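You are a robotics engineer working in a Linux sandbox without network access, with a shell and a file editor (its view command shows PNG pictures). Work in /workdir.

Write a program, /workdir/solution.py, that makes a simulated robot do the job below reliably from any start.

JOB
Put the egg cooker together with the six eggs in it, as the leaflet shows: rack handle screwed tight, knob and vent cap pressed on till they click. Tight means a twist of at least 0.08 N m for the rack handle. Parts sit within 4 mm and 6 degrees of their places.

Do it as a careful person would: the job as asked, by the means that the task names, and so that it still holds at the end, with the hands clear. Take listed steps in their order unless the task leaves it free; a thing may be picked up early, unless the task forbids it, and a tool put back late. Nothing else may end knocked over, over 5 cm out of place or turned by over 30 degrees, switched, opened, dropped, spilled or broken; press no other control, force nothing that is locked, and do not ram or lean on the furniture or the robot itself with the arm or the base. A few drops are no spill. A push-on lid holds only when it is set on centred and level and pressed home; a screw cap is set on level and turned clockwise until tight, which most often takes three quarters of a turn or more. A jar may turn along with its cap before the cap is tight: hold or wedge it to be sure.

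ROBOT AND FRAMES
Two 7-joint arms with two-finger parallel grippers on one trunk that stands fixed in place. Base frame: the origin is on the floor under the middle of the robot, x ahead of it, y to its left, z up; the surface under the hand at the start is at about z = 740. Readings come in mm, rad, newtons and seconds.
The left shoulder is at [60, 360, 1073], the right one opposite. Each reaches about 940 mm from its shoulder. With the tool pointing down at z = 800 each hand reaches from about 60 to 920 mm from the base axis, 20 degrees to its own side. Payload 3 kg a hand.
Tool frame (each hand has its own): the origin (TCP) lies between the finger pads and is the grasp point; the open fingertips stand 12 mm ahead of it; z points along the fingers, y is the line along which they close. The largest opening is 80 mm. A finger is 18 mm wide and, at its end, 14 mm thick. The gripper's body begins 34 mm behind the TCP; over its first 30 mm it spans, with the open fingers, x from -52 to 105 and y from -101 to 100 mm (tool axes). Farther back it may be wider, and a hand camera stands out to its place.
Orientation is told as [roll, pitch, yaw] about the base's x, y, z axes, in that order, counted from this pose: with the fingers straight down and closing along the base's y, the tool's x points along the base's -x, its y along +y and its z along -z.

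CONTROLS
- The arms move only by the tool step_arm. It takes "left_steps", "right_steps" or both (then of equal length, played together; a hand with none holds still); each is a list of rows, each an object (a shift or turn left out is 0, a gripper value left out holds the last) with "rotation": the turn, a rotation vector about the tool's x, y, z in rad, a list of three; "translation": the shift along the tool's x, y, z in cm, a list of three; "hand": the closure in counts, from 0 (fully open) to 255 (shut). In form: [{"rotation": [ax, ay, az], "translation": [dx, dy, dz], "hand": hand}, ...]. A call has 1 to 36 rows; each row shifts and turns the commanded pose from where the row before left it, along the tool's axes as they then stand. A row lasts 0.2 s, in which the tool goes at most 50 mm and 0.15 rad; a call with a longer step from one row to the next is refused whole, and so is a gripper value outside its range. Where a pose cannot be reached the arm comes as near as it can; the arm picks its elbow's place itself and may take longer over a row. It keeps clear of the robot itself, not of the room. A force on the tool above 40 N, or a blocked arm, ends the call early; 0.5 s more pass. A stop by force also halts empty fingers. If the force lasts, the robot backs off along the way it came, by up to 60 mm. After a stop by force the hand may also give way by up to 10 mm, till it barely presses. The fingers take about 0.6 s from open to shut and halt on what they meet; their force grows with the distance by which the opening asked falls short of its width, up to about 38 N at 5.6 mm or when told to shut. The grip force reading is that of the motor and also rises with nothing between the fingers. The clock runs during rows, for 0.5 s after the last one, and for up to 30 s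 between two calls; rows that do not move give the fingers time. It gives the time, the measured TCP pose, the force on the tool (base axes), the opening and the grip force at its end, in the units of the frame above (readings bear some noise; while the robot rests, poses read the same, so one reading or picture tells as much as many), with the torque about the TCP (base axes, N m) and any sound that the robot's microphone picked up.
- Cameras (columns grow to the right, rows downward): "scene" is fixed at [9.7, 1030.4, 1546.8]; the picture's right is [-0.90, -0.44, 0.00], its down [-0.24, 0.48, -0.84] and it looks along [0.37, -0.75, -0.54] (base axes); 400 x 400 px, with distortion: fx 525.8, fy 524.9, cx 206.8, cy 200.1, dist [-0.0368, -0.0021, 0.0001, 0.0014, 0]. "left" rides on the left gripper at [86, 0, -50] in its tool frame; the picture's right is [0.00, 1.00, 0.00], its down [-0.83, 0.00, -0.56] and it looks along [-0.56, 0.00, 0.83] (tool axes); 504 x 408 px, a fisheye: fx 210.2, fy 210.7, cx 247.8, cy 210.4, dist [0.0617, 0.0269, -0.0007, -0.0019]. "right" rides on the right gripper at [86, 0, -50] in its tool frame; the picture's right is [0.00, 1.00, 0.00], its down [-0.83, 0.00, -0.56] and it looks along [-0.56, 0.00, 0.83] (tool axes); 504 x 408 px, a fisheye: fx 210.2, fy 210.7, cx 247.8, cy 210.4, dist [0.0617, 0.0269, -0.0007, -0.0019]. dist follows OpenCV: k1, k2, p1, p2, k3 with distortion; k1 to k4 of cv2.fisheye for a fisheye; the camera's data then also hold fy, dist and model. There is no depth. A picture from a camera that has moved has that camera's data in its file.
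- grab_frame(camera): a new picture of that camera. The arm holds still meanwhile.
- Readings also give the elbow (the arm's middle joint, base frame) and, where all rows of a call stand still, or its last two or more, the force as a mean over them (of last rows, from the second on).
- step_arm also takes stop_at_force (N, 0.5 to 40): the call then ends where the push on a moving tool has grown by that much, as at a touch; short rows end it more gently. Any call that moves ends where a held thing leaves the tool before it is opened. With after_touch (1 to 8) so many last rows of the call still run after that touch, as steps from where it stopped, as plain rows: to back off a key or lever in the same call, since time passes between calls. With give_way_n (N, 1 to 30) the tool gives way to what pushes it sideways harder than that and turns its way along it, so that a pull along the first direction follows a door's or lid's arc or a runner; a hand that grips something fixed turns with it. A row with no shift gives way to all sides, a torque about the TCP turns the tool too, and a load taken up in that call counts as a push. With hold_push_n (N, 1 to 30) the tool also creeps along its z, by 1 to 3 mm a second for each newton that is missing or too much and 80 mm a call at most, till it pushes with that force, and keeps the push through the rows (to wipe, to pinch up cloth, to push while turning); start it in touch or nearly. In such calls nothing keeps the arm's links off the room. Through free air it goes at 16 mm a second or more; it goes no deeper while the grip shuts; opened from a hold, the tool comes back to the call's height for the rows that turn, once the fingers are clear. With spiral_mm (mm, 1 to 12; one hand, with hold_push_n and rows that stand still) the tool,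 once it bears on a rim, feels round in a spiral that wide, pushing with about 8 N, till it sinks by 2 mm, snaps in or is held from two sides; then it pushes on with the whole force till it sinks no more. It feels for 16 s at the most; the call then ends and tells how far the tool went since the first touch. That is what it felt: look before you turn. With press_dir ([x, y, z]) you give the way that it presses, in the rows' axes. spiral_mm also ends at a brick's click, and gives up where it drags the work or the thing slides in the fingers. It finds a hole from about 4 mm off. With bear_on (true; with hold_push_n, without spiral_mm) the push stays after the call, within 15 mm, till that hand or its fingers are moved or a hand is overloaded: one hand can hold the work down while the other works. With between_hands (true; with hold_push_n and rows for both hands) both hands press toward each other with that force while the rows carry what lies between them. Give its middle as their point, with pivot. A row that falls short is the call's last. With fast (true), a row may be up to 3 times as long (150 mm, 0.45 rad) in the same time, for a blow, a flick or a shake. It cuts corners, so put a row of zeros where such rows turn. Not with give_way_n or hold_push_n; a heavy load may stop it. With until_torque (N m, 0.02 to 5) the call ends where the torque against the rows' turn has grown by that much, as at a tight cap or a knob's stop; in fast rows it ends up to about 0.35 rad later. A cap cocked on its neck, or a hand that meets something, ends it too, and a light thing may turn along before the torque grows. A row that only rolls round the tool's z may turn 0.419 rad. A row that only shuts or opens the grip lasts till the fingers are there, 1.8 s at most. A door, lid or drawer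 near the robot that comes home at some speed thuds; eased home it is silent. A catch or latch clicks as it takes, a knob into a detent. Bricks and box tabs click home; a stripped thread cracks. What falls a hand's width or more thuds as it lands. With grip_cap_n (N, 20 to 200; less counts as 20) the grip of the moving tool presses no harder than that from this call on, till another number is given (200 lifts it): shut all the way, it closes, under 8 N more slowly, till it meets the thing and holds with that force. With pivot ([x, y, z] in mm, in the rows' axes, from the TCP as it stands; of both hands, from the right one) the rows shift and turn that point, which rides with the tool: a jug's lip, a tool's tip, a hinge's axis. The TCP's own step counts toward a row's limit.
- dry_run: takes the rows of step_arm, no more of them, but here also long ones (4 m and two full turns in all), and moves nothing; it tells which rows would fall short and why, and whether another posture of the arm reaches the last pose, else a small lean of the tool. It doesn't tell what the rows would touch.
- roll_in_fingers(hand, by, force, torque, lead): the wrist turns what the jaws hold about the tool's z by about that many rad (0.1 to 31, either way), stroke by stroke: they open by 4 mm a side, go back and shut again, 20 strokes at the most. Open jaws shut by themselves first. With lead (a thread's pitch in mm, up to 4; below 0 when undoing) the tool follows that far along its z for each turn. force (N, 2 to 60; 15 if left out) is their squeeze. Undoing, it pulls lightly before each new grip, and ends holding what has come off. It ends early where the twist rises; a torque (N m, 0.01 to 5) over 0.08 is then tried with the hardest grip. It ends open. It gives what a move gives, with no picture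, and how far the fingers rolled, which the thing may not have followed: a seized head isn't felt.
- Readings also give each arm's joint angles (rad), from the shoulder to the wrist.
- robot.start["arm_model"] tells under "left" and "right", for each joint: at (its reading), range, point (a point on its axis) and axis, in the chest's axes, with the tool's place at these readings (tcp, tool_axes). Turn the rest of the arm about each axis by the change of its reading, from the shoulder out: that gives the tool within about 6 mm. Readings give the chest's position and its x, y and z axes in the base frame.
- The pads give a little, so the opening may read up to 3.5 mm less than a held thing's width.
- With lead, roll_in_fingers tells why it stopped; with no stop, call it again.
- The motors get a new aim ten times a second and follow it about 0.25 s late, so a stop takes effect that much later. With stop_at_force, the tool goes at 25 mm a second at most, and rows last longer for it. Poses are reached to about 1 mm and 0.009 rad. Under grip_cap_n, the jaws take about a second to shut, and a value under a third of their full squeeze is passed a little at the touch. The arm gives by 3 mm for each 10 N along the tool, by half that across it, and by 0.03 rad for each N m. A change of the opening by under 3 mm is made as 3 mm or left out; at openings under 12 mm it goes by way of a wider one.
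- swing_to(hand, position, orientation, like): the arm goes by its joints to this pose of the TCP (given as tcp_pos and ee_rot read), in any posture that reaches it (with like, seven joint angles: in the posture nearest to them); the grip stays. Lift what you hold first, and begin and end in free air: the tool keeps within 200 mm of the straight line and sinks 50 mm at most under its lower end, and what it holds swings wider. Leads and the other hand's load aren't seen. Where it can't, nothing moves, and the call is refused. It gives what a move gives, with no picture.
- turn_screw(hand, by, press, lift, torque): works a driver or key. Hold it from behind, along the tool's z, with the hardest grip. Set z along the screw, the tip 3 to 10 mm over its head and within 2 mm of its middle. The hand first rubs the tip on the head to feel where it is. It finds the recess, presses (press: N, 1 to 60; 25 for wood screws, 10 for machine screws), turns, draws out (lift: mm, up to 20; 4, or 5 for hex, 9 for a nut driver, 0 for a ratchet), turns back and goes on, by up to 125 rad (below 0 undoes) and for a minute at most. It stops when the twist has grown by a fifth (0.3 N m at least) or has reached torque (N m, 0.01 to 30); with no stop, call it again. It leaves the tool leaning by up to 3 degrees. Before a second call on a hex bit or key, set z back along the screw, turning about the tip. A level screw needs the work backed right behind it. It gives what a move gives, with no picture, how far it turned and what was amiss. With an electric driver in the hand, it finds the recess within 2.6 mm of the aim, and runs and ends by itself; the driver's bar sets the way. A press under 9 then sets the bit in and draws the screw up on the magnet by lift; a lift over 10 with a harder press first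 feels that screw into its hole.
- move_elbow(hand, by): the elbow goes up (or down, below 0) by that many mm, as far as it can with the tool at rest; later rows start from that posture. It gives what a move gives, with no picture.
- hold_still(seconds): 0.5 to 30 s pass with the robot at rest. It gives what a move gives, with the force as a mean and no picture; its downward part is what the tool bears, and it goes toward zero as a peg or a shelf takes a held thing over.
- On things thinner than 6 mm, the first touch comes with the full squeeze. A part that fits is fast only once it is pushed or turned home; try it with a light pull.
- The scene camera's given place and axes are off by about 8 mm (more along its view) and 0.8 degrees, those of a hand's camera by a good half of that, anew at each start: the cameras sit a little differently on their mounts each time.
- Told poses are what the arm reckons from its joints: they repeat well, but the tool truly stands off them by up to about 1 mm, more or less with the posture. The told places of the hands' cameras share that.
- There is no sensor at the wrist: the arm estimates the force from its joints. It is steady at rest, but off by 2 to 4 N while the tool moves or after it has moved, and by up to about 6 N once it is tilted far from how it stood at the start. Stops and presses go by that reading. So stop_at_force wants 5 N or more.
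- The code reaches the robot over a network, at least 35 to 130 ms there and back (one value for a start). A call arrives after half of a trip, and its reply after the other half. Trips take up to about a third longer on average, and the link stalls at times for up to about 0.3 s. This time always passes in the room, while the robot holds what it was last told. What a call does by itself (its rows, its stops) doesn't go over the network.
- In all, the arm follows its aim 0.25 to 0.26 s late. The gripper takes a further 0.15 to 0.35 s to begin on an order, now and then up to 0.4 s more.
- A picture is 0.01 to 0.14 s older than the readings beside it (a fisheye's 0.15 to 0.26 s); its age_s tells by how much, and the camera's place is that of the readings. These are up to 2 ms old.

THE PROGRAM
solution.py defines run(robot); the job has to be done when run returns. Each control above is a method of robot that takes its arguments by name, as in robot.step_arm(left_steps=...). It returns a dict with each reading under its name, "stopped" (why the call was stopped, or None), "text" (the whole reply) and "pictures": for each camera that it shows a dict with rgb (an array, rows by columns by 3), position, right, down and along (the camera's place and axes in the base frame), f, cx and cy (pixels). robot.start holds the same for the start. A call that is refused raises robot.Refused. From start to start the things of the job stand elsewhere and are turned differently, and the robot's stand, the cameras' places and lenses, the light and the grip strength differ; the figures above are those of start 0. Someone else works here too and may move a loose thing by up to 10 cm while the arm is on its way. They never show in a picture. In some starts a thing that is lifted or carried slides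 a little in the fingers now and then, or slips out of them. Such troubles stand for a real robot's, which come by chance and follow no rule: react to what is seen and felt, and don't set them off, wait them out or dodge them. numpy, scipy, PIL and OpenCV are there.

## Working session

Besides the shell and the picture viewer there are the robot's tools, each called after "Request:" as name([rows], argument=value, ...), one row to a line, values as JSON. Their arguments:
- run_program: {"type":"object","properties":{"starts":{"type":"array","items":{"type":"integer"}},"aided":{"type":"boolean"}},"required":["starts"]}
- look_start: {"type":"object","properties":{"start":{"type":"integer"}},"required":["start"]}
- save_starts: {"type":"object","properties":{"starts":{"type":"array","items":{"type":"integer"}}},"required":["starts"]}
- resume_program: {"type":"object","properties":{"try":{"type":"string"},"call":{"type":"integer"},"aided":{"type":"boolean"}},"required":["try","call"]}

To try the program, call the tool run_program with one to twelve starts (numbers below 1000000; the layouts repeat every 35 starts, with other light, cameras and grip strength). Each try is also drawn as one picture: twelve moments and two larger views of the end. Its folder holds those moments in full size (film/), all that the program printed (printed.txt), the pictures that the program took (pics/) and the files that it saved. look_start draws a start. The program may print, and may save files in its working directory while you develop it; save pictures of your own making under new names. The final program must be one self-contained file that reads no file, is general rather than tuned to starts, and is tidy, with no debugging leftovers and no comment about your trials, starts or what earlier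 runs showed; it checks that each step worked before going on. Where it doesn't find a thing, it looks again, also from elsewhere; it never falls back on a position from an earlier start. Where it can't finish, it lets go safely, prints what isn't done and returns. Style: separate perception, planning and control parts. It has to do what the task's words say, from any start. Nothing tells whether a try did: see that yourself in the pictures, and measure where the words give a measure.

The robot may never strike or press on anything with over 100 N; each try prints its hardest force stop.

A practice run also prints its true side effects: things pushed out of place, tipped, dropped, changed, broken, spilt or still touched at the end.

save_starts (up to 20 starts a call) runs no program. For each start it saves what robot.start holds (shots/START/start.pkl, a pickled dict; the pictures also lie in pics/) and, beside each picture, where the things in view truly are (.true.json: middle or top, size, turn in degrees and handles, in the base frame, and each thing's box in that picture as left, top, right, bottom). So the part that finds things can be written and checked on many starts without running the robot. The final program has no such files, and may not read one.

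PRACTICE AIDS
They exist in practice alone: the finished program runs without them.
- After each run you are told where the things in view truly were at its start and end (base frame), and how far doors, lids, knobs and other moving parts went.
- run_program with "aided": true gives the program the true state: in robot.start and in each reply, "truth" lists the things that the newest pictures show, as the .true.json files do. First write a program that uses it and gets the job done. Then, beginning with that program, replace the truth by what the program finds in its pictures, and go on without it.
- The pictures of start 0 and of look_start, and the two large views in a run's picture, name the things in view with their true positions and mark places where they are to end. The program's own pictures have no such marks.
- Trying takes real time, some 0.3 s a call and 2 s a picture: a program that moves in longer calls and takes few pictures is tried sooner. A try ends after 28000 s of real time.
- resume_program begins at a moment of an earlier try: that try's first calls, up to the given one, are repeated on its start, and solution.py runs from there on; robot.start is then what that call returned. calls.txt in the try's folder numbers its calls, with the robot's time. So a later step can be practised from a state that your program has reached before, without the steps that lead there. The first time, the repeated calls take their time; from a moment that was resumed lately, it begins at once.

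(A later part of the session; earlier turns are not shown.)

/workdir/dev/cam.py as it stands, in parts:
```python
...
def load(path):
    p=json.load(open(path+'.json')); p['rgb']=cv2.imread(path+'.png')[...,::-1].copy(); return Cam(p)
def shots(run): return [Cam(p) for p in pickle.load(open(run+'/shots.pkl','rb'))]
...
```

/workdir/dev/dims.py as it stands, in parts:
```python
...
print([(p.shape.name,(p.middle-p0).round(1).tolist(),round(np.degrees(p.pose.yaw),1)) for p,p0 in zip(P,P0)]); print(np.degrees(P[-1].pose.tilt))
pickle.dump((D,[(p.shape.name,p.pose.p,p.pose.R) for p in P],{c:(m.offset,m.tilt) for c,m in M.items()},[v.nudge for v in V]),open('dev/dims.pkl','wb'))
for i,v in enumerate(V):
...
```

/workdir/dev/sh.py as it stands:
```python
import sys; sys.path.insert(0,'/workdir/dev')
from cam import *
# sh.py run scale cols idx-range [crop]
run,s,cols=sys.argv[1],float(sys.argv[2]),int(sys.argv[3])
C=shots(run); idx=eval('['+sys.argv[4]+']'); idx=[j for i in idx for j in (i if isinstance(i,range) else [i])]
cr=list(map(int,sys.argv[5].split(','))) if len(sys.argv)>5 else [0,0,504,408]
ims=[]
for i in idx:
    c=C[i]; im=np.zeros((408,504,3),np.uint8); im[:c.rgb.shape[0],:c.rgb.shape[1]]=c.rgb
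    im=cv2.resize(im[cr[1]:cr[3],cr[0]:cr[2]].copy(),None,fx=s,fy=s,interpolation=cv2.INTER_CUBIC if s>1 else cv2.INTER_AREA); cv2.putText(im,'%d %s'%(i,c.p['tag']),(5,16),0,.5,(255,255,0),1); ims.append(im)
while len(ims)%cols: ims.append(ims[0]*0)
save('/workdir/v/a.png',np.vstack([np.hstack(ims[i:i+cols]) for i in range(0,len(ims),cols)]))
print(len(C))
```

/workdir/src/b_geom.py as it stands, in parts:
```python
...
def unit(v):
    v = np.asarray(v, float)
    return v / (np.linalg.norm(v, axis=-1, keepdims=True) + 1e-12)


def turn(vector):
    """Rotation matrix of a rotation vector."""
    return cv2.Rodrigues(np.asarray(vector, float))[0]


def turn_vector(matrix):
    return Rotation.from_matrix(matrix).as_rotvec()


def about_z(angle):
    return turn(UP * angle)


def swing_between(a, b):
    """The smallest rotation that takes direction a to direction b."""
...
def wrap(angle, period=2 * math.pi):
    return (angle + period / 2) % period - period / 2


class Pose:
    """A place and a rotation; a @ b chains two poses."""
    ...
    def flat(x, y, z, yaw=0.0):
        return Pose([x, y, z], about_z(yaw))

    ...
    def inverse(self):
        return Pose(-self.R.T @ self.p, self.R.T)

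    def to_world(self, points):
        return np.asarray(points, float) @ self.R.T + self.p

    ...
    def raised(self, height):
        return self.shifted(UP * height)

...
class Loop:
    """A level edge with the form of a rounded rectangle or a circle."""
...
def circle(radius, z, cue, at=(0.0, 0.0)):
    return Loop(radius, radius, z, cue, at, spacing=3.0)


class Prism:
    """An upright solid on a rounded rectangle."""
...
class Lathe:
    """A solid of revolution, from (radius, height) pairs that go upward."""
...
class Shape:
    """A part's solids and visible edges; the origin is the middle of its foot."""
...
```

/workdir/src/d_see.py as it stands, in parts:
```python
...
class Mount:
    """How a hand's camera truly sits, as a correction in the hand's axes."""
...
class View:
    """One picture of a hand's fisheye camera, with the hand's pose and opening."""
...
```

View /workdir/v/a.png

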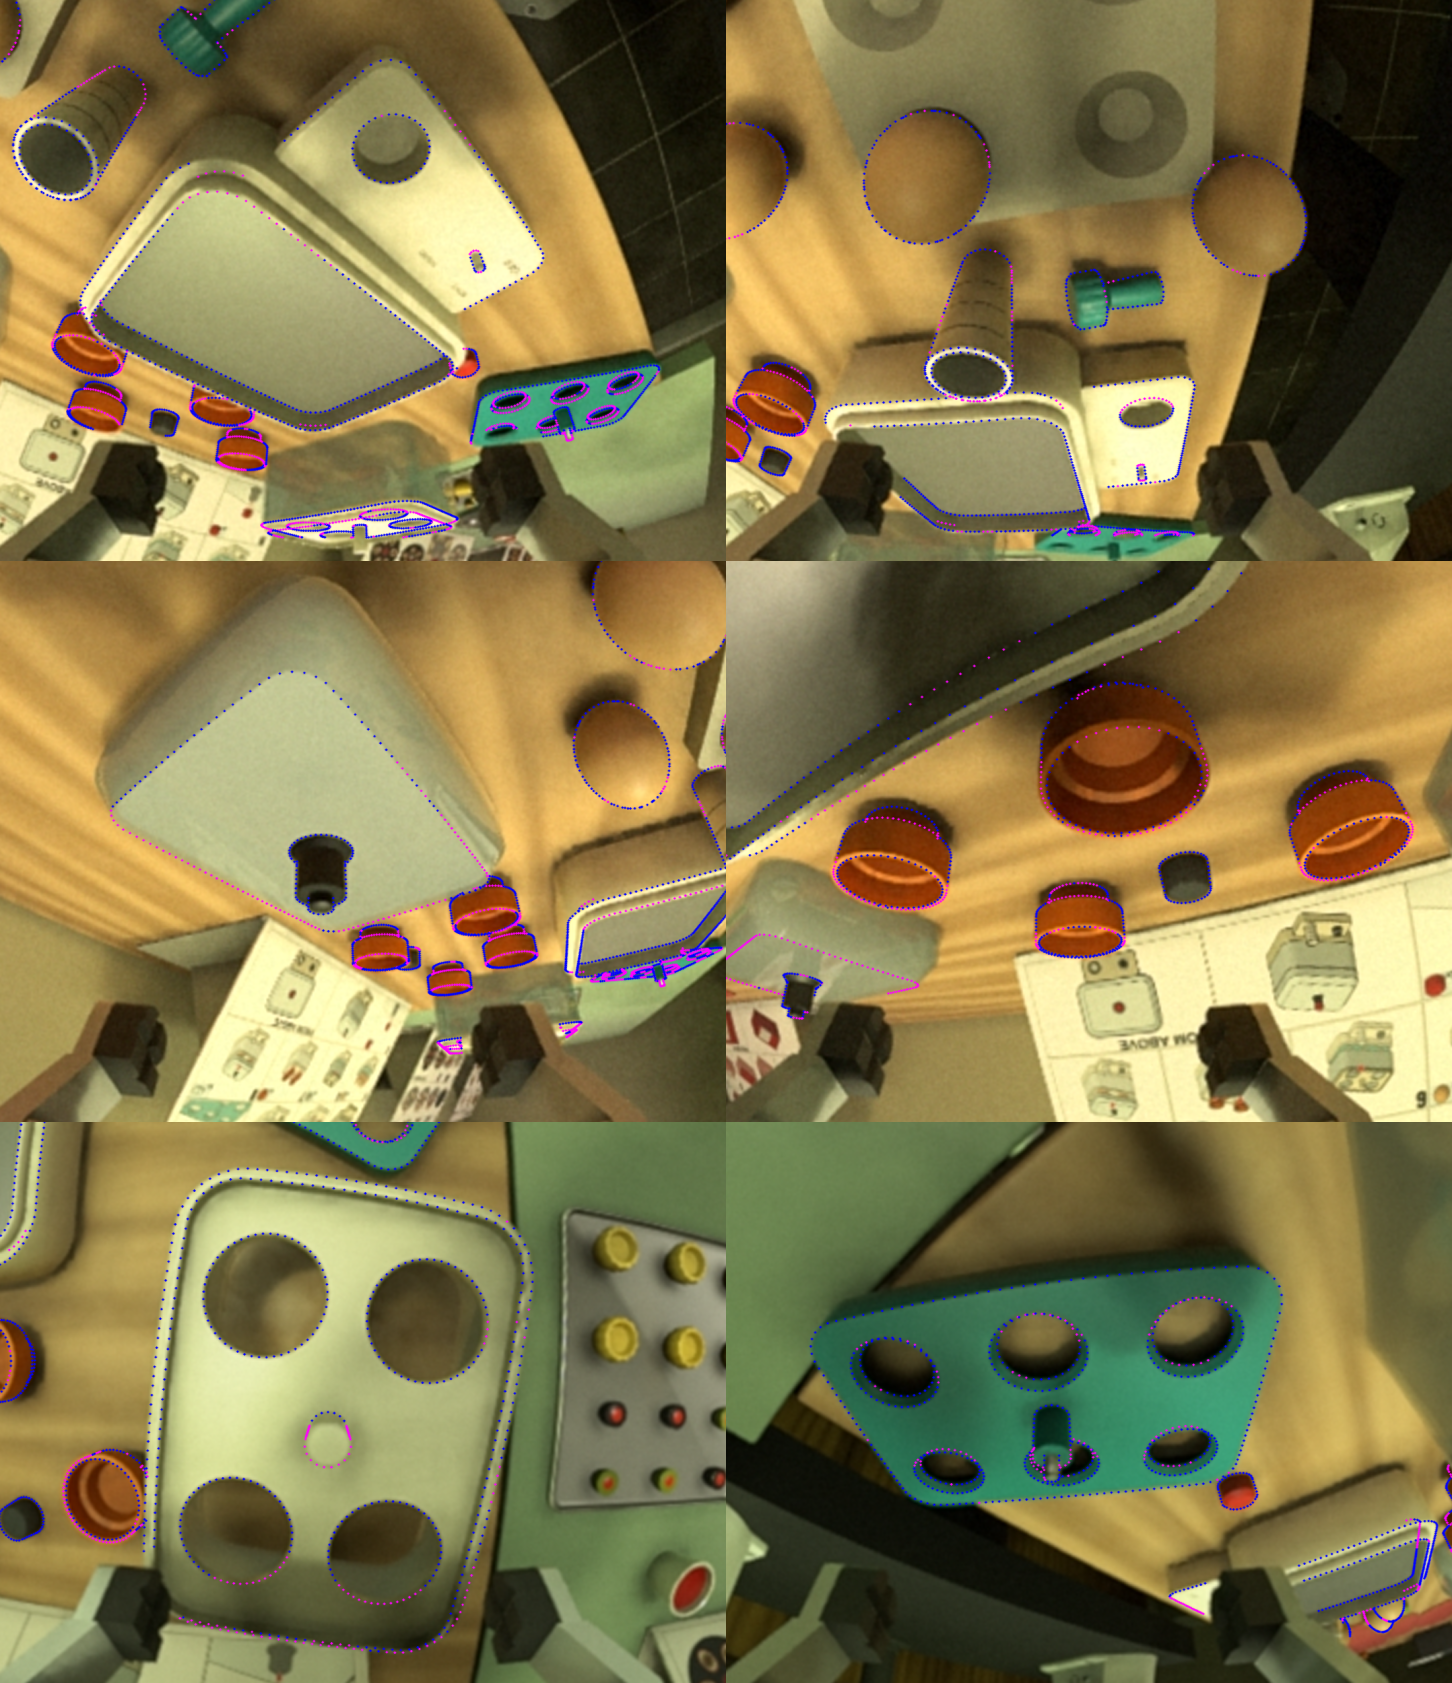

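```bash
cd /workdir; cat > src/c_parts.py <<'E'

# -----------------------------------------------------------------------------
# The cooker's parts and the hand.  A part's y axis runs along its long side;
# the base's control panel lies on its -x side.
# -----------------------------------------------------------------------------

TABLE = 740.0
WELL, SHAFT = (-114.4, -40.2), (-111.3, 38.0)
EGG_HOLES = [(x, y) for y in (0, -60, 60) for x in (35, -35)]
CUP_HOLES = [(x, y) for x in (33, -33) for y in (-50, 50)]


def lip(z0, z1):
    """The low wall round the top of the base and of the tier."""
    return ([Prism((2, 82), 1, z0, z1, (x, 0)) for x in (-69, 69)]
            + [Prism((55, 2), 1, z0, z1, (0, y)) for y in (-96, 96)]
            + [Prism(3, 3, z0, z1, (x, y)) for x in (-63, 63) for y in (-90, 90)])


def egg_profile():
    angles = np.linspace(0.15, math.pi - 0.15, 15)
    return list(zip(21.3 * np.sin(angles) * (1 + 0.05 * np.cos(angles)), 28 - 28.3 * np.cos(angles)))


BASE = Shape(
    "base",
    [Prism((77, 104), 31, 0, 40.5), Prism((40, 74.5), 12.5, 0, 28, (-102.3, 0)), *lip(40, 56),
     Prism((5, 75), 1, 40, 47.5, (-72, 0)), Lathe([(2.8, 28), (2.8, 39)], -BRIGHT, SHAFT)],
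    [Loop((67, 94), 20, 56, -BRIGHT), Loop((67, 94), 20, 40.7, BRIGHT),
     Loop((77, 104), 31, 47.6, BRIGHT + PALE / 2, keep=lambda p: p[:, 0] > -60),
     Loop((40, 74.5), 12.5, 28, BRIGHT + PALE / 2, (-102.3, 0), keep=lambda p: p[:, 0] < -84),
     circle(16.5, 28, -BRIGHT, WELL)],
    symmetry=2 * math.pi)
RACK = Shape(
    "rack",
    [Prism((65, 92), 18, 0, 15), Lathe([(7.8, 19), (7.8, 41)], -BRIGHT), Lathe([(3, 41), (3, 51)], -TEAL)],
    [Loop((65, 92), 18, 19, TEAL + BRIGHT), *(circle(18.6, 19, -BRIGHT, at) for at in EGG_HOLES),
     *(circle(16, 15, -TEAL, at) for at in EGG_HOLES)],
    symmetry=math.pi)
TIER = Shape(
    "upper tier",
    [Prism((75, 102), 28, 0, 88), *lip(88, 96), Lathe([(7.8, 88), (7.8, 118)], -BRIGHT)],
    [Loop((66.6, 93.7), 20, 96, -BRIGHT), Loop((75, 102), 28, 88, BRIGHT),
     *(circle(24.9, 88, -BRIGHT, at) for at in CUP_HOLES)],
    symmetry=math.pi)
LID = Shape(
    "lid",
    [Prism((75, 102), 28, 0, 20), Prism((69, 96), 22, 20, 34), Prism((61.5, 88.7), 14.5, 34, 46),
     Lathe([(15.8, 46.4), (12.8, 50), (11.8, 50.5), (11.8, 70.3), (5.8, 70.3), (5.8, 77)], -BRIGHT)],
    [Loop((61.5, 88.7), 14.5, 46.4, BRIGHT)],
    symmetry=math.pi)
CUP = Shape("poaching cup", [Lathe([(22, 0), (22, 13), (28, 13), (28, 32)], RED)], [circle(25.7, 32, -BRIGHT)])
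KNOB = Shape("timer knob", [Lathe([(14.5, 0), (13, 18)], -BRIGHT)])
CAP = Shape("vent cap", [Lathe([(11.7, 0), (11.7, 11.9), (9.8, 14)], RED)])
BEAKER = Shape("water beaker", [Lathe([(12.6, 0), (17, 66)], ANY)],
               [circle(14.6, 66, -BRIGHT), circle(17.2, 66, BRIGHT)])
EGG = Shape("egg", [Lathe(egg_profile(), ANY)])
HANDLE = Shape("rack handle", [Lathe([(8.1, 0), (6.2, 30.8), (13.7, 30.8), (13.7, 42), (11.6, 44)], TEAL)])

# The hand in the tool's axes.
PALM = Prism((19, 101), 6, -60, -34)
HAND_BODY = [PALM, Prism((26, 102), 8, -106, -60), Prism((17, 18), 1, -80, -42, (-37, 0)),
             Prism((16, 18), 1, -82, -47, (89, 0)), Prism((26, 8), 1, -96, -68, (50, 0))]


def finger_solids(opening):
    sections = (((9, 7), 7, -8, 12), ((9.5, 7), 12, -19, -8), ((10.5, 10), 16, -34, -19))
    return [Prism(half, 1, z0, z1, (0, side * (opening / 2 + out)))
            for side in (-1, 1) for half, out, z0, z1 in sections]
E
cat > src/e_kin.py <<'E'

# =============================================================================
# Planning
# =============================================================================

FINGERS_DOWN = np.diag([-1.0, 1.0, -1.0])


def hand_turn(yaw, pitch=0.0):
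    """Tool axes for fingers that point down, lean by pitch about their closing line, and are turned by yaw."""
    return about_z(yaw) @ turn([0, pitch, 0]) @ FINGERS_DOWN


class Kinematics:
    """One arm's joints, from the model that the robot tells."""

    def __init__(self, side, start):
        model = start["arm_model"][side]
        chest = Pose(start["chest position"], np.array(start["chest axes"]).T)
        self.sign = 1 if side == "left" else -1
        self.zero = np.array(model["at"])
        self.low, self.high = np.array(model["range"]).T
        self.points = chest.to_world(model["point"])
        self.axes = unit(np.array(model["axis"]) @ chest.R.T)
        self.tool = chest @ Pose(model["tcp"], np.array(model["tool_axes"]).T)
        self.shoulder = self.points[0]

    def forward(self, joints):
        """The tool's pose and each joint's point and axis."""
        chain, points, axes = Pose(), [], []
        for point, axis, angle in zip(self.points, self.axes, joints - self.zero):
            points.append(chain.to_world(point))
            axes.append(chain.R @ axis)
            rotation = turn(axis * angle)
            chain = chain @ Pose(point - rotation @ point, rotation)
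        return chain @ self.tool, np.array(points), np.array(axes)

    def bearing(self, point):
        return math.atan2(point[1] - self.shoulder[1], point[0] - self.shoulder[0])

    def split(self, pose):
        """The tool's lean as a rotation vector, and its yaw as the wrist has to count it."""
        lean = swing_between(-UP, pose.axis)
        yaw = Pose(R=lean.T @ pose.R @ FINGERS_DOWN).yaw
        middle = self.bearing(pose.p) - self.sign * math.pi / 4
        return turn_vector(lean), middle + wrap(yaw - middle)

    def between(self, start, end, shares):
        """Poses on the straight way from start to end, turning as the wrist's range allows."""
        (lean0, yaw0), (lean1, yaw1) = self.split(start), self.split(end)
        return [Pose(start.p + s * (end.p - start.p),
                     turn(lean0 + s * (lean1 - lean0)) @ hand_turn(yaw0 + s * (yaw1 - yaw0))) for s in shares]

    def solve(self, pose, seed=None):
        """Joint angles with the elbow up that reach the pose well inside their ranges, or None."""
        if np.linalg.norm(pose.p - 207 * pose.axis - self.shoulder) > 800:
            return None
        if seed is None:
            bearing = self.bearing(pose.p - 207 * pose.axis)
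            seed = [-self.sign * bearing, 0.3, 0, 2.0, 0, 0.85, self.sign * (self.split(pose)[1] - bearing)]
        joints = np.array(seed, float)
        for _ in range(30):
            tool, points, axes = self.forward(joints)
            error = np.concatenate([(pose.p - tool.p) / 300, cv2.Rodrigues(pose.R @ tool.R.T)[0].ravel(),
                                    [-0.3 * joints[2]]])
            if np.linalg.norm(error[:6]) < 2e-3 and abs(joints[2]) < 0.05:
                inside = np.minimum(joints - self.low, self.high - joints)
                return joints if inside.min() > 0.1 and inside[6] > 0.25 and joints[3] > 0.68 else None
            slopes = np.vstack([np.cross(axes, tool.p - points).T / 300, axes.T, 0.3 * np.eye(7)[2]])
            step = np.linalg.solve(slopes.T @ slopes + 1e-3 * np.eye(7), slopes.T @ error)
            joints += step * min(1, 0.5 / np.abs(step).max())
        return None

    def balls(self, joints):
        """Centres and radii of balls that enclose the wrist and the forearm."""
        tool, points, axes = self.forward(joints)
        elbow, wrist = points[3], points[4]
        centres = [tool.p - 150 * tool.axis, tool.p - 207 * tool.axis, tool.p - 250 * tool.axis,
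                   wrist - 45 * axes[5], wrist + 45 * axes[5]]
        centres += [wrist + s * (elbow - wrist) for s in (0.2, 0.4, 0.6, 0.8, 1.0)]
        return np.array(centres), np.array([58, 58, 55, 68, 68, 85, 80, 80, 80, 85])
E
cat > src/g_ctl.py <<'E'

# =============================================================================
# Control
# =============================================================================

class Trouble(Exception):
    """A step went otherwise than planned; the job looks again and tries anew."""


class Arm:
    """Moves one arm and keeps its newest readings."""

    FULL_OPENING = 80.2

    def __init__(self, robot, side):
        self.robot, self.side = robot, side
        self.kinematics = Kinematics(side, robot.start)
        self.mount = Mount()
        self.reply = robot.start
        self.heard = ""

    # -- readings

    def _reading(self, name):
        return self.reply[f"{self.side}_{name}"]

    @property
    def pose(self):
        return Pose(self._reading("tcp_pos"),
                    Rotation.from_euler("xyz", self._reading("ee_rot")).as_matrix() @ FINGERS_DOWN)

    @property
    def opening(self):
        return self._reading("width")

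    @property
    def force(self):
        return np.array(self._reading("ft_force"))

    @property
    def joints(self):
        return np.array(self._reading("joint angles"))

    # -- commands

    def call(self, control, **arguments):
        self.reply = getattr(self.robot, control)(**arguments)
        return self.reply

    def play(self, rows, **options):
        """Runs rows of step_arm; tells why they were stopped, or None."""
        for first in range(0, len(rows), 36):
            stopped = self.call("step_arm", **{f"{self.side}_steps": rows[first:first + 36]}, **options)["stopped"]
            if stopped:
                return stopped
        return None

    def rows_through(self, poses, stride):
        """Rows that lead through the poses, with at most stride mm in each."""
        rows, here = [], self.pose
        for goal in poses:
            (lean0, yaw0), (lean1, yaw1) = self.kinematics.split(here), self.kinematics.split(goal)
            angle = math.hypot(np.linalg.norm(lean1 - lean0), yaw1 - yaw0)
            count = max(1, math.ceil(np.linalg.norm(goal.p - here.p) / stride), math.ceil(angle / 0.135))
            for pose in self.kinematics.between(here, goal, np.arange(1, count + 1) / count):
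                step = here.inverse() @ pose
                rows.append({"translation": (step.p / 10).tolist(), "rotation": turn_vector(step.R).tolist()})
                here = pose
        return rows

    def miss(self, pose):
        """How far the tool is from the pose: in mm, and in rad."""
        step = self.pose.inverse() @ pose
        return np.linalg.norm(step.p), np.linalg.norm(turn_vector(step.R))

    def counts(self, opening):
        return int(np.clip(round(255 * (1 - opening / self.FULL_OPENING)), 0, 255))

    def move(self, *poses, stride=45, opening=None, **options):
        """Goes through the poses and comes to rest; tells why it was stopped, or None."""
        rows = self.rows_through(poses, stride)
        if opening is not None:
            rows[0]["hand"] = self.counts(opening)
        return self.play(rows + [{}], **options)

    def settle(self, pose, within=0.6, angle=0.005):
        """Corrects what the last move has left of the way to the pose."""
        for _ in range(3):
            distance, rotation = self.miss(pose)
            if distance < within and rotation < angle or self.move(pose, stride=10):
                return

    def set_opening(self, opening, **options):
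        self.play([{"hand": self.counts(opening)}], **options)

    def look(self):
        picture = self.robot.grab_frame(camera=self.side)["pictures"][self.side]
        return View(picture, self.pose, self.opening, self.mount)
E
cat > dev/dbg.py <<'E'

import pickle as _pk, time as _tm
class Spy:
    """Logs each call and keeps each picture."""
    def __init__(s,robot):
        s._r=robot; s.start=robot.start; s.Refused=robot.Refused; s.f=open('log.txt','w'); s.n=0; s.shots=[]; s.last=dict(robot.start); s.tag=''
    def log(s,*a): print(*a,file=s.f,flush=True)
    def __getattr__(s,name):
        def f(**k):
            s.n+=1
            try: r=getattr(s._r,name)(**k)
            except Exception as e:
                s.log('#%d'%s.n,name,'EXC',e); raise
            if name=='grab_frame':
                c=k['camera']; p=dict(r['pictures'][c]); p.update(cam=c,tag=s.tag,call=s.n,truth=r.get('truth'),t=s.last['time_s'])
                if c!='scene': p.update(tcp=s.last[c+'_tcp_pos'],ee=s.last[c+'_ee_rot'],width=s.last[c+'_width'],joints=s.last[c+'_joint angles'])
                s.shots.append(p); s.log('#%d'%s.n,'shot',len(s.shots)-1,c,s.tag)
            elif name=='dry_run': s.log('#%d'%s.n,'dry',r['text'])
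            else:
                s.last=r; h=k.get('hand') or ('left' if 'left_steps' in k else 'right' if 'right_steps' in k else getattr(s,'h','left')); s.h=h
                o={a:b for a,b in k.items() if not a.endswith('_steps') and a!='hand'}
                ex=[(a,b) for a,b in r.items() if a not in ('text','truth','pictures','stopped','time_s','arm_model') and not a.startswith(('left_','right_','chest')) and 'joints allow' not in a]
                s.log('#%d'%s.n,name[:4],h[0],len(k.get(h+'_steps',[])),o or '','t%.1f'%r['time_s'],r[h+'_tcp_pos'],[round(float(np.degrees(a)),1) for a in r[h+'_ee_rot']],'F',r[h+'_ft_force'],'w',r[h+'_width'],'g',r[h+'_gripper_force'],r['stopped'] or '',ex or '')
            return r
        return f
    def save(s): _pk.dump(s.shots,open('shots.pkl','wb'))
E
cat > dev/e1.py <<'E'
def run(robot):
    robot=Spy(robot)
    try: go(robot)
    finally: robot.save()
def H(x,y,z,yaw=0,pitch=0): return Pose([x,y,740+z],hand_turn(np.radians(yaw),np.radians(pitch)))
def over(a,p,safe=160,opening=None):
    q=a.pose; z=max(740+safe,q.p[2])
    a.move(Pose([*q.p[:2],z],q.R),Pose([*p.p[:2],z],p.R),p.raised(50),opening=opening); a.settle(p.raised(50))
def pick(robot,a,p,opening,cap,tag,w=0,safe=160):
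    robot.tag=tag; robot.log('== pick',tag)
    over(a,p,safe,opening); a.look(); a.move(p,stride=5,stop_at_force=8); a.set_opening(w,grip_cap_n=cap); a.move(p.raised(40),stride=20); a.look()
def put(robot,a,p,opening,safe=160,release=True):
    robot.log('== put')
    over(a,p,safe); a.look(); a.move(p.raised(12),stride=5,stop_at_force=8); a.move(p.raised(-6),stride=1.5,stop_at_force=5); a.look()
    if release: let(a,opening)
def let(a,opening):
    a.set_opening(opening); a.move(a.pose.raised(50),stride=15); a.look()
def go(robot):
    L,R=Arm(robot,'left'),Arm(robot,'right')
    B=Pose.flat(480,-59.8,740)
    L.move(H(400,520,340))
    pick(robot,R,H(441,-202,56,90),50,20,'beaker')
    w=B.to_world([*WELL,0]); put(robot,R,H(w[0],w[1],56+8,0),50)
    pick(robot,R,H(726,-15,15,0),44,200,'knob')
    w=B.to_world([*SHAFT,0]); put(robot,R,H(w[0],w[1],15+34,90),44,release=False)
    R.play([{}]*10,hold_push_n=10); R.play([{}]*10,hold_push_n=20); R.play([{}]*10,hold_push_n=30); R.look()
    R.move(R.pose.raised(5),stride=1,stop_at_force=30)
    let(R,44)
    R.move(R.pose.raised(120),H(400,-520,340))
    pick(robot,L,H(400,242,33,58),40,200,'rack')
    put(robot,L,H(480,-59.8,33+40,0),40)
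    L.move(L.pose.raised(120),H(400,520,340))
E
cat > dev/mk.sh <<'E'
#!/bin/bash
# mk.sh extra files -> solution.py
cd /workdir; cat src/[a-g]_*.py "$@" > solution.py; python3 -c "import ast;ast.parse(open('solution.py').read())"
E
chmod +x dev/mk.sh; dev/mk.sh dev/dbg.py dev/e1.py; python3 - <<'E'
import pickle,time
exec(open('/workdir/solution.py').read())
s=pickle.load(open('/workdir/shots/0/start.pkl','rb'))
np.set_printoptions(precision=3,suppress=True)
for side in ('left','right'):
    k=Kinematics(side,s); print(k.forward(k.zero)[0].p, k.shoulder)
k=Kinematics('left',s); t=k.forward(np.array([0.414, -0.236, -0.112, 2.855, -0.059, 0.52, -1.213]))[0]; print(t.p,k.split(t))
t0=time.time()
for p in (H(400,250,160,-90),H(400,250,160,-200),H(400,250,160,90),H(800,100,30,0),H(860,0,30,-20,-25),H(300,300,30),H(450,250,40,0,55),H(450,250,40,-90,55),H(450,250,40,-90,-35)): print(k.solve(p))
print(time.time()-t0)
E
```

```text
[ 487.54   199.102 1089.9  ] [  60.072  360.088 1073.2  ]
[ 450.048 -258.29  1060.3  ] [  59.928 -359.912 1073.2  ]
[400.515 249.706 900.948] (array([ 0.002, -0.003,  0.   ]), -1.5694582974319427)
[ 0.313 -0.233 -0.     2.856  0.     0.518 -1.258]
[ 0.313 -0.233 -0.     2.856  0.     0.518 -3.178]
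None
[ 0.338  1.217 -0.     0.899  0.     1.026  0.338]
None
None
[ 0.197  0.678 -0.     1.963  0.162  1.453  0.095]
[ 0.566  0.526 -0.     2.289 -0.856  1.156 -0.3  ]
[ 0.159  0.328  0.     2.559  1.364  0.617 -2.697]
0.011670589447021484
```

Request:
run_program(starts=[0], aided=true)

```text
start 0: the program ran to its end; ended at 92 s after 60 calls; force stops 0; side effects: none; picture: runs/007_start0/film.png
truly, at the start (base frame, mm): egg cooker base middle [447.0, -60.0, 768.0], turned -90.0 degrees; egg rack middle [400.0, 242.0, 765.0], turned -32.0 degrees; fresh egg middle [523.0, -288.0, 768.0], turned -126.0 degrees; fresh egg middle [440.0, -270.0, 772.0], turned -90.0 degrees; fresh egg middle [325.0, -234.0, 768.0], turned 74.0 degrees; fresh egg middle [510.0, -363.0, 768.0], turned -99.0 degrees; fresh egg middle [368.0, -394.0, 772.0], turned -90.0 degrees; fresh egg middle [440.0, -394.0, 772.0], turned -90.0 degrees; upper tier middle [647.0, 210.0, 799.0], turned 172.0 degrees; poaching cup middle [699.0, 73.0, 756.0], turned 172.0 degrees; poaching cup middle [611.0, -12.0, 756.0], turned -67.0 degrees; poaching cup middle [619.0, -133.0, 756.0], turned -97.0 degrees; poaching cup middle [731.0, -86.0, 756.0], turned 23.0 degrees; cooker lid middle [675.0, -305.0, 778.0], turned -81.0 degrees; water beaker middle [441.0, -202.0, 773.0], turned -85.0 degrees; rack handle middle [379.0, -185.0, 752.0], turned 109.0 degrees
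truly, at the end (base frame, mm): egg cooker base middle [448.0, -59.0, 768.0], turned -90.0 degrees; egg rack middle [479.0, -59.0, 805.0], turned -90.0 degrees; fresh egg middle [523.0, -288.0, 768.0], turned -126.0 degrees; fresh egg middle [440.0, -270.0, 772.0], turned -90.0 degrees; fresh egg middle [325.0, -234.0, 768.0], turned 74.0 degrees; fresh egg middle [510.0, -363.0, 768.0], turned -99.0 degrees; fresh egg middle [368.0, -394.0, 772.0], turned -90.0 degrees; fresh egg middle [440.0, -394.0, 772.0], turned -90.0 degrees; upper tier middle [647.0, 210.0, 799.0], turned 172.0 degrees; poaching cup middle [699.0, 73.0, 756.0], turned 172.0 degrees; poaching cup middle [611.0, -12.0, 756.0], turned -67.0 degrees; poaching cup middle [619.0, -133.0, 756.0], turned -97.0 degrees; poaching cup middle [731.0, -87.0, 756.0], turned 23.0 degrees; cooker lid middle [675.0, -305.0, 778.0], turned -81.0 degrees; water beaker middle [367.0, -100.0, 787.0], turned -176.0 degrees; rack handle middle [379.0, -185.0, 752.0], turned 109.0 degrees
```

```bash
cd /workdir; d=$(ls -d runs/* | tail -1); grep -v shot $d/log.txt | cut -c1-330; python3 dev/sh.py $d 0.9 5 "range(0,16)" 80,60,420,360
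```

```text
#1 step l 9  t2.5 [400.0, 520.2, 1080.0] [0.0, 0.0, 0.0] F [-0.9, -1.5, -0.5] w 80.2 g 0.1  
== pick beaker
#2 step r 19  t7.2 [440.9, -201.5, 846.6] [0.1, 0.0, 90.0] F [-1.0, 0.6, -0.4] w 50.2 g 0.0  
#3 step r 2  t8.2 [440.9, -201.5, 845.6] [0.1, 0.0, 90.0] F [-0.7, 0.5, -0.5] w 50.2 g 0.0  
#4 step r 2  t9.1 [441.5, -202.4, 845.6] [0.1, 0.0, 90.0] F [-0.8, 0.5, -0.6] w 50.2 g 0.1  
#5 step r 2  t10.1 [441.2, -202.6, 846.5] [-0.3, -0.2, 90.0] F [-0.8, 1.3, -0.6] w 50.2 g 0.0  
#7 step r 12 {'stop_at_force': 8} t13.1 [440.9, -202.2, 795.9] [0.1, 0.0, 90.0] F [-1.7, 0.3, -0.5] w 50.2 g 0.0  
#8 step r 1 {'grip_cap_n': 20} t14.9 [440.9, -202.3, 795.9] [0.1, 0.0, 90.0] F [-1.5, 0.2, -0.3] w 32.3 g 18.5  
#9 step r 4  t16.2 [440.5, -201.2, 836.2] [0.1, 0.0, 89.9] F [-1.6, -1.2, -1.3] w 32.3 g 18.0  
== put
#11 step r 17  t20.3 [365.5, -100.2, 853.3] [-0.3, -0.2, 0.4] F [-1.4, 0.6, -0.6] w 32.3 g 17.9  
#12 step r 2  t21.2 [365.6, -100.3, 854.0] [0.2, 0.0, -0.1] F [-2.2, 0.8, -0.2] w 32.3 g 18.0  
#14 step r 9 {'stop_at_force': 8} t23.7 [366.4, -99.7, 815.1] [0.2, 0.0, -0.1] F [-0.4, -0.6, -0.5] w 31.9 g 18.0  
#15 step r 13 {'stop_at_force': 5} t25.4 [365.9, -99.8, 809.8] [0.2, 0.0, -0.1] F [-0.7, -0.1, -0.3] w 31.9 g 18.0 stopped in row 6 (right hand): the force on the tool changed by as much as was asked; the commanded pose now lies on the row's line, as far along as the tool got [('stopped in row 6 (right hand)', "the force on the 
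#17 step r 1  t26.6 [365.9, -99.7, 809.8] [-0.3, -0.2, -0.1] F [-0.6, 0.3, -0.2] w 50.2 g 0.1  
#18 step r 5  t28.2 [365.2, -100.6, 859.9] [-0.2, -0.2, -0.1] F [-1.2, -0.5, -1.7] w 50.2 g 0.1  
== pick knob
#20 step r 14  t31.6 [726.9, -15.3, 803.7] [0.1, 0.3, -0.1] F [-1.4, 0.3, -0.1] w 43.3 g 0.0  
#21 step r 2  t32.5 [725.8, -14.5, 805.8] [0.0, -0.3, -0.1] F [-2.4, 0.8, -0.6] w 43.3 g 0.1  
#22 step r 2  t33.5 [726.0, -15.3, 804.5] [-0.2, 0.2, -0.1] F [-2.1, 0.9, -0.7] w 43.3 g 0.1  
#24 step r 11 {'stop_at_force': 8} t36.3 [725.9, -15.1, 755.9] [0.2, 0.1, 0.3] F [-1.1, 0.2, 0.0] w 43.3 g 0.0  
#25 step r 1 {'grip_cap_n': 200} t38.0 [725.9, -15.1, 755.8] [0.2, 0.1, 0.3] F [-0.9, 0.2, 0.0] w 27.7 g 37.8  
#26 step r 3  t39.1 [725.4, -15.4, 794.5] [0.2, 0.0, -0.2] F [-1.6, 1.1, -0.7] w 27.7 g 37.3  
== put
#28 step r 18  t43.3 [368.6, -22.8, 838.4] [-0.2, 0.4, 90.1] F [-0.7, -0.7, -0.9] w 27.7 g 37.6  
#29 step r 2  t44.3 [369.2, -21.3, 838.4] [0.0, 0.0, 90.0] F [-1.5, -1.1, -1.2] w 27.7 g 37.6  
#30 step r 2  t45.2 [368.2, -22.0, 839.3] [0.0, 0.0, 90.0] F [-1.5, -0.2, -1.1] w 27.7 g 38.0  
#31 step r 2  t46.2 [369.2, -21.5, 839.4] [0.0, 0.0, 90.0] F [-1.0, -0.6, -1.4] w 27.7 g 38.3  
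#33 step r 9 {'stop_at_force': 8} t48.6 [368.2, -22.0, 800.7] [0.0, 0.0, 90.1] F [-1.3, -0.5, -0.8] w 27.7 g 37.9  
#34 step r 13 {'stop_at_force': 5} t50.5 [368.4, -21.4, 794.4] [0.0, 0.0, 90.0] F [-0.9, -0.5, 0.3] w 27.7 g 37.6 stopped in row 7 (right hand): the force on the tool changed by as much as was asked; the commanded pose now lies on the row's line, as far along as the tool got [('stopped in row 7 (right hand)', "the force on the t
#36 step r 10 {'hold_push_n': 10} t53.1 [369.0, -21.0, 787.0] [-0.1, -0.1, 90.0] F [-2.3, -1.9, 10.4] w 27.7 g 37.6  
#37 step r 10 {'hold_push_n': 20} t55.6 [368.9, -21.2, 784.9] [-0.2, -0.1, 89.9] F [-4.3, -2.7, 17.5] w 27.4 g 37.7  [('heard', 'snap')]
#38 step r 10 {'hold_push_n': 30} t58.2 [369.0, -20.8, 782.3] [-0.1, -0.2, 90.0] F [-7.8, -3.6, 29.5] w 27.4 g 37.8  
#40 step r 6 {'stop_at_force': 30} t59.4 [369.0, -20.7, 782.3] [0.0, -0.1, 90.0] F [-3.1, 0.5, 2.2] w 27.4 g 38.4 stopped in row 3 (right hand): the force on the tool changed by as much as was asked; the commanded pose now lies on the row's line, as far along as the tool got [('stopped in row 3 (right hand)', "the force on the t
#41 step r 1  t60.5 [367.0, -22.0, 782.9] [-0.1, 0.0, 90.2] F [-6.1, 0.5, 2.5] w 43.7 g 0.1  
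#42 step r 5  t62.2 [367.8, -21.8, 832.6] [0.0, -0.1, 90.1] F [-1.5, 0.1, -0.5] w 44.1 g 0.0  
#44 step r 16  t66.1 [398.6, -520.2, 1078.9] [0.1, 0.0, -0.2] F [-1.9, 0.7, -0.5] w 44.1 g 0.0  
== pick rack
#45 step l 16  t70.3 [399.9, 242.0, 823.5] [-0.2, 0.0, 58.0] F [0.2, -0.9, -1.8] w 39.9 g 0.0  
#47 step l 12 {'stop_at_force': 8} t73.3 [400.2, 242.5, 772.3] [0.2, -0.2, 58.0] F [-1.0, -2.3, 0.7] w 39.9 g 0.0  
#48 step l 1 {'grip_cap_n': 200} t74.4 [400.1, 242.5, 772.4] [0.1, -0.2, 58.0] F [-1.1, -2.2, 0.7] w 15.6 g 37.8  
#49 step l 4  t75.8 [400.1, 241.9, 812.5] [0.2, 0.1, 57.9] F [-1.0, -1.0, -2.0] w 15.6 g 38.0  
== put
#51 step l 12  t78.8 [480.6, -60.0, 863.7] [-0.2, 0.0, 0.1] F [0.5, 0.0, -1.2] w 15.6 g 37.7  
#52 step l 2  t79.8 [480.2, -59.4, 863.0] [-0.2, 0.0, 0.1] F [0.0, 0.0, -0.8] w 15.6 g 38.3  
#54 step l 9 {'stop_at_force': 8} t82.2 [480.4, -59.8, 825.0] [0.5, -0.2, 0.1] F [-1.3, -2.7, -1.0] w 15.6 g 36.9  
#55 step l 14 {'stop_at_force': 5} t84.8 [480.0, -59.6, 812.4] [0.0, -0.1, 0.0] F [-0.5, -0.5, -0.4] w 15.6 g 38.1 stopped in row 11 (left hand): the force on the tool changed by as much as was asked; the commanded pose now lies on the row's line, as far along as the tool got [('stopped in row 11 (left hand)', "the force on the 
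#57 step l 1  t86.1 [480.0, -59.6, 812.5] [0.0, -0.1, 0.0] F [-0.4, -0.4, 0.2] w 39.5 g 0.1  
#58 step l 5  t87.6 [479.8, -59.4, 862.2] [0.0, -0.1, 0.0] F [-1.1, -1.3, -0.5] w 39.5 g 0.0  
#60 step l 18  t91.8 [402.3, 520.3, 1080.0] [-0.2, 0.3, -0.2] F [0.2, -1.2, 0.1] w 39.5 g 0.2  
16
```

View /workdir/v/a.png

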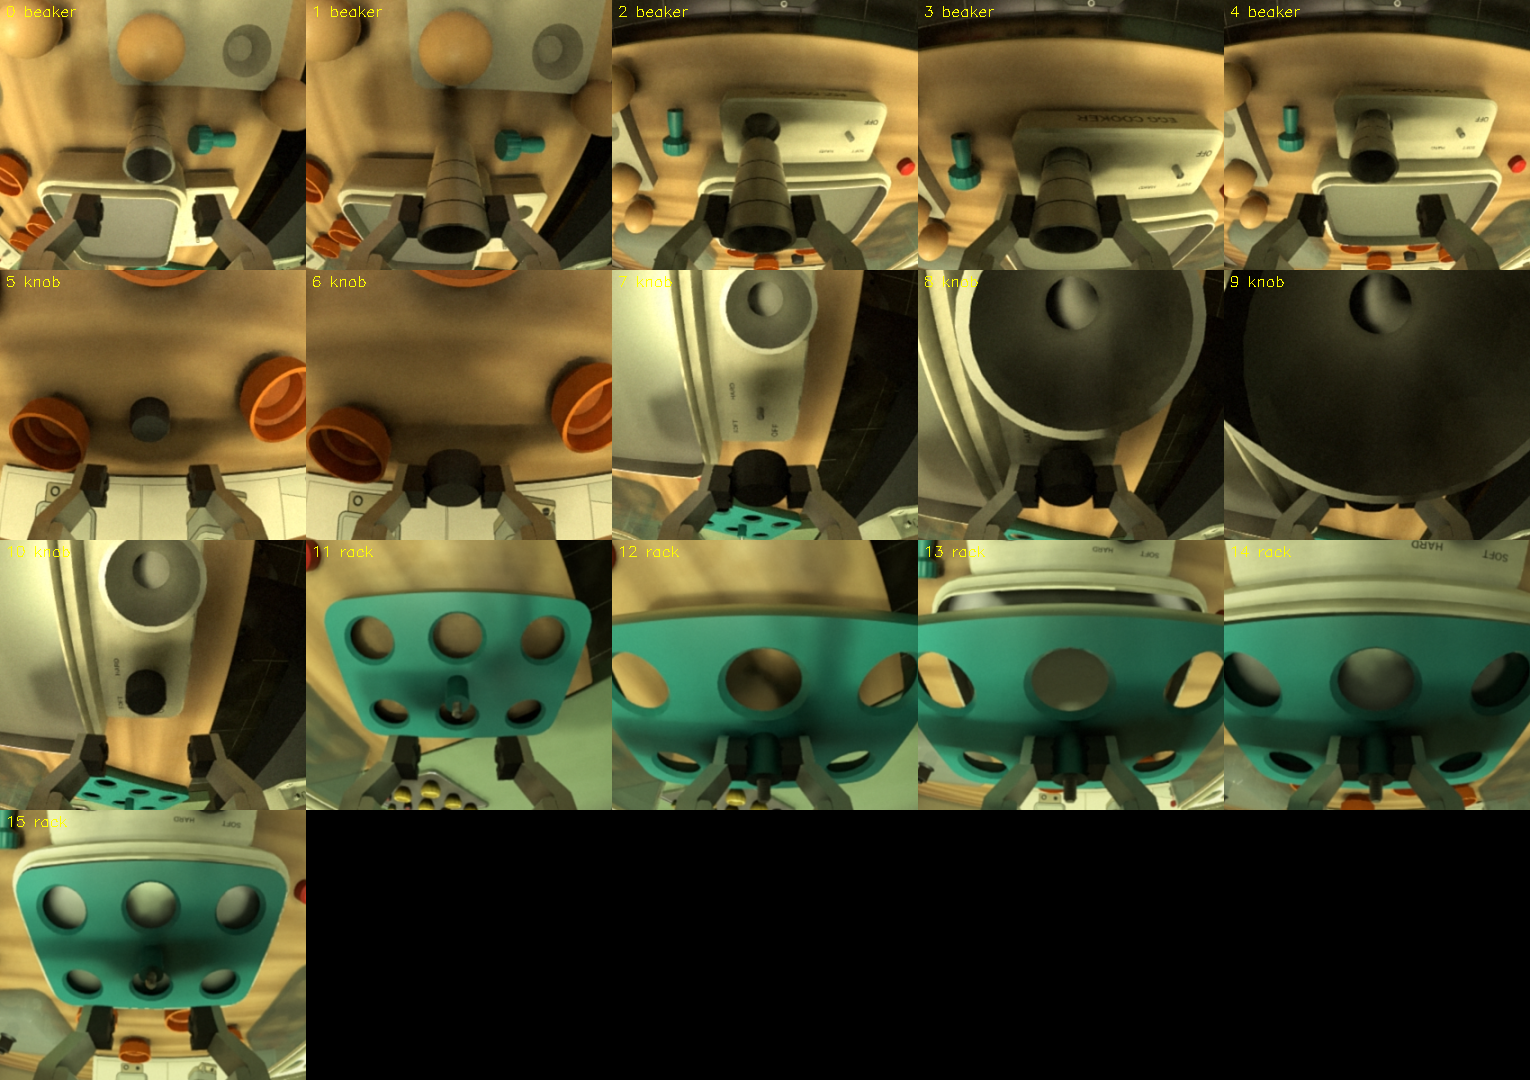

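```bash
cd /workdir; python3 - <<'E'
s=open('dev/dbg.py').read()
s=s.replace("and 'joints allow' not in a]","and 'joints allow' not in a and not a.startswith('stopped in')]").replace("r['stopped'] or '',ex","(r['stopped'] or '').replace('; the commanded pose now lies on the row\\'s line, as far along as the tool got','').replace('the force on the tool changed by as much as was asked','touch'),ex")
open('dev/dbg.py','w').write(s)
s=open('dev/e1.py').read()
s=s[:s.index('def go(')]
open('dev/e0.py','w').write(s)
import pickle,numpy as np
n,p,R=pickle.load(open('dev/dims.pkl','rb'))[1][-1]; print(p,R[:,2],p+37*R[:,2])
E
cat > dev/e1.py <<'E'
def go(robot):
    L,R=Arm(robot,'left'),Arm(robot,'right')
    pick(robot,R,H(393.7,-185.5,18,0.5),44,200,'handle')
    put(robot,R,H(420,170,18,90),44)
    pick(robot,R,H(420,171,17.5,90,48),44,200,'handle2')
    put(robot,R,H(420,170,38,60,-30),44)
    R.move(R.pose.raised(40))
    robot.tag='stand'; R.move(H(420,170,90,0)); R.look()
E
dev/mk.sh dev/dbg.py dev/e0.py dev/e1.py
```

```text
[ 357.72697628 -182.71678756  746.92486422] [ 0.96621466 -0.13679923  0.21843808] [ 393.47691886 -187.77835896  755.0070731 ]
```

Request:
resume_program(try="007_start0", call=60, aided=true)

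```text
start 0: the program ran to its end; ended at 141 s after 33 calls; force stops 0; side effects: none; picture: runs/008_start0/film.png
truly, at the start (base frame, mm): egg cooker base middle [447.0, -60.0, 768.0], turned -90.0 degrees; egg rack middle [400.0, 242.0, 765.0], turned -32.0 degrees; fresh egg middle [523.0, -288.0, 768.0], turned -126.0 degrees; fresh egg middle [440.0, -270.0, 772.0], turned -90.0 degrees; fresh egg middle [325.0, -234.0, 768.0], turned 74.0 degrees; fresh egg middle [510.0, -363.0, 768.0], turned -99.0 degrees; fresh egg middle [368.0, -394.0, 772.0], turned -90.0 degrees; fresh egg middle [440.0, -394.0, 772.0], turned -90.0 degrees; upper tier middle [647.0, 210.0, 799.0], turned 172.0 degrees; poaching cup middle [699.0, 73.0, 756.0], turned 172.0 degrees; poaching cup middle [611.0, -12.0, 756.0], turned -67.0 degrees; poaching cup middle [619.0, -133.0, 756.0], turned -97.0 degrees; poaching cup middle [731.0, -86.0, 756.0], turned 23.0 degrees; cooker lid middle [675.0, -305.0, 778.0], turned -81.0 degrees; water beaker middle [441.0, -202.0, 773.0], turned -85.0 degrees; rack handle middle [379.0, -185.0, 752.0], turned 109.0 degrees
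truly, at the end (base frame, mm): egg cooker base middle [448.0, -59.0, 768.0], turned -90.0 degrees; egg rack middle [479.0, -59.0, 805.0], turned -90.0 degrees; fresh egg middle [523.0, -288.0, 768.0], turned -126.0 degrees; fresh egg middle [440.0, -270.0, 772.0], turned -90.0 degrees; fresh egg middle [325.0, -234.0, 768.0], turned 74.0 degrees; fresh egg middle [510.0, -363.0, 768.0], turned -99.0 degrees; fresh egg middle [368.0, -394.0, 772.0], turned -90.0 degrees; fresh egg middle [440.0, -394.0, 772.0], turned -90.0 degrees; upper tier middle [647.0, 210.0, 799.0], turned 172.0 degrees; poaching cup middle [699.0, 73.0, 756.0], turned 172.0 degrees; poaching cup middle [611.0, -12.0, 756.0], turned -67.0 degrees; poaching cup middle [619.0, -133.0, 756.0], turned -97.0 degrees; poaching cup middle [731.0, -87.0, 756.0], turned 23.0 degrees; cooker lid middle [675.0, -305.0, 778.0], turned -81.0 degrees; water beaker middle [367.0, -100.0, 787.0], turned -176.0 degrees; rack handle middle [379.0, -185.0, 752.0], turned 109.0 degrees
```

```bash
cd /workdir; d=$(ls -d runs/* | tail -1); grep -v shot $d/log.txt | cut -c1-250; python3 dev/sh.py $d 0.9 6 "range(0,11)" 80,60,420,360
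```

```text
== pick handle
#1 step r 17  t95.8 [393.9, -185.8, 808.1] [-0.2, -0.1, 0.5] F [-1.2, 0.5, 0.7] w 44.1 g 0.0  
#3 step r 12 {'stop_at_force': 8} t97.8 [394.6, -185.3, 785.3] [0.3, 0.0, 0.5] F [-0.5, 0.2, 1.1] w 44.1 g 0.1 stopped in row 7 (right hand): touch 
#4 step r 1 {'grip_cap_n': 200} t99.7 [393.8, -185.9, 785.3] [0.4, 0.0, 0.5] F [-0.2, 0.5, -0.9] w 0.0 g 29.5  
#5 step r 2  t100.6 [393.2, -185.5, 797.6] [-0.3, 0.2, 0.5] F [-1.1, 1.0, -0.5] w 0.0 g 29.8  
== put
#7 step r 19  t105.1 [419.6, 169.9, 808.3] [-0.1, -0.2, 90.1] F [-3.0, 0.1, 0.5] w 0.0 g 30.0  
#9 step r 9 {'stop_at_force': 8} t107.6 [419.9, 169.8, 769.8] [-0.1, -0.2, 90.1] F [-2.2, -0.2, -0.6] w 0.0 g 29.4  
#10 step r 13 {'stop_at_force': 5} t110.7 [421.0, 169.6, 752.4] [0.0, 0.2, 89.7] F [-2.2, 0.8, -0.3] w 0.0 g 29.4  
#12 step r 1  t112.0 [420.7, 169.5, 752.3] [0.0, 0.1, 89.7] F [-0.6, 0.8, 1.2] w 44.1 g 0.0  
#13 step r 5  t113.5 [420.7, 170.4, 802.0] [0.0, 0.2, 89.7] F [-2.1, 0.3, -1.1] w 44.5 g 0.1  
== pick handle2
#15 step r 14  t116.9 [419.9, 170.9, 807.1] [0.0, 48.2, 89.8] F [-1.3, -0.4, -1.2] w 44.5 g 0.1  
#17 step r 11 {'stop_at_force': 8} t119.7 [419.8, 171.0, 757.5] [0.0, 48.2, 90.2] F [-2.8, -0.3, -0.3] w 44.5 g 0.0  
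#18 step r 1 {'grip_cap_n': 200} t121.6 [419.6, 171.6, 757.7] [0.2, 47.9, 90.5] F [-2.4, -0.9, -1.5] w 0.0 g 25.7  
#19 step r 3  t122.7 [419.9, 170.8, 797.8] [0.2, 47.9, 90.0] F [-1.9, -0.1, -0.6] w 0.0 g 26.2  
== put
#21 step r 17  t126.7 [420.3, 168.9, 828.0] [-0.4, -30.1, 60.1] F [-1.0, 1.0, 0.9] w 0.0 g 25.5  
#22 step r 2  t127.7 [419.5, 171.2, 828.6] [0.1, -30.0, 60.0] F [-1.5, 0.4, -0.1] w 0.0 g 26.1  
#23 step r 2  t128.6 [420.4, 169.7, 827.9] [0.1, -30.0, 60.0] F [-2.3, 0.9, 0.2] w 0.0 g 26.6  
#25 step r 9 {'stop_at_force': 8} t131.0 [419.2, 169.5, 789.1] [0.1, -30.0, 60.0] F [-2.7, 1.3, 0.2] w 0.0 g 26.1  
#26 step r 13 {'stop_at_force': 5} t134.3 [419.4, 170.0, 772.0] [0.1, -29.9, 60.0] F [-1.3, 1.3, -0.2] w 0.0 g 26.5  
#28 step r 1  t135.7 [419.4, 170.1, 772.1] [0.1, -29.9, 60.0] F [-1.1, 1.2, 0.0] w 44.5 g 0.0  
#29 step r 5  t137.2 [419.7, 169.9, 821.6] [0.1, -29.9, 60.0] F [-2.0, 0.7, -0.7] w 44.5 g 0.1  
#31 step r 2  t138.4 [419.4, 169.9, 861.7] [0.0, -29.9, 60.0] F [-1.0, 0.1, 0.7] w 44.5 g 0.1  
#32 step r 10  t140.9 [419.7, 170.2, 830.0] [-0.2, -0.2, -0.1] F [-1.0, -0.8, -0.6] w 44.5 g 0.1  
11
```

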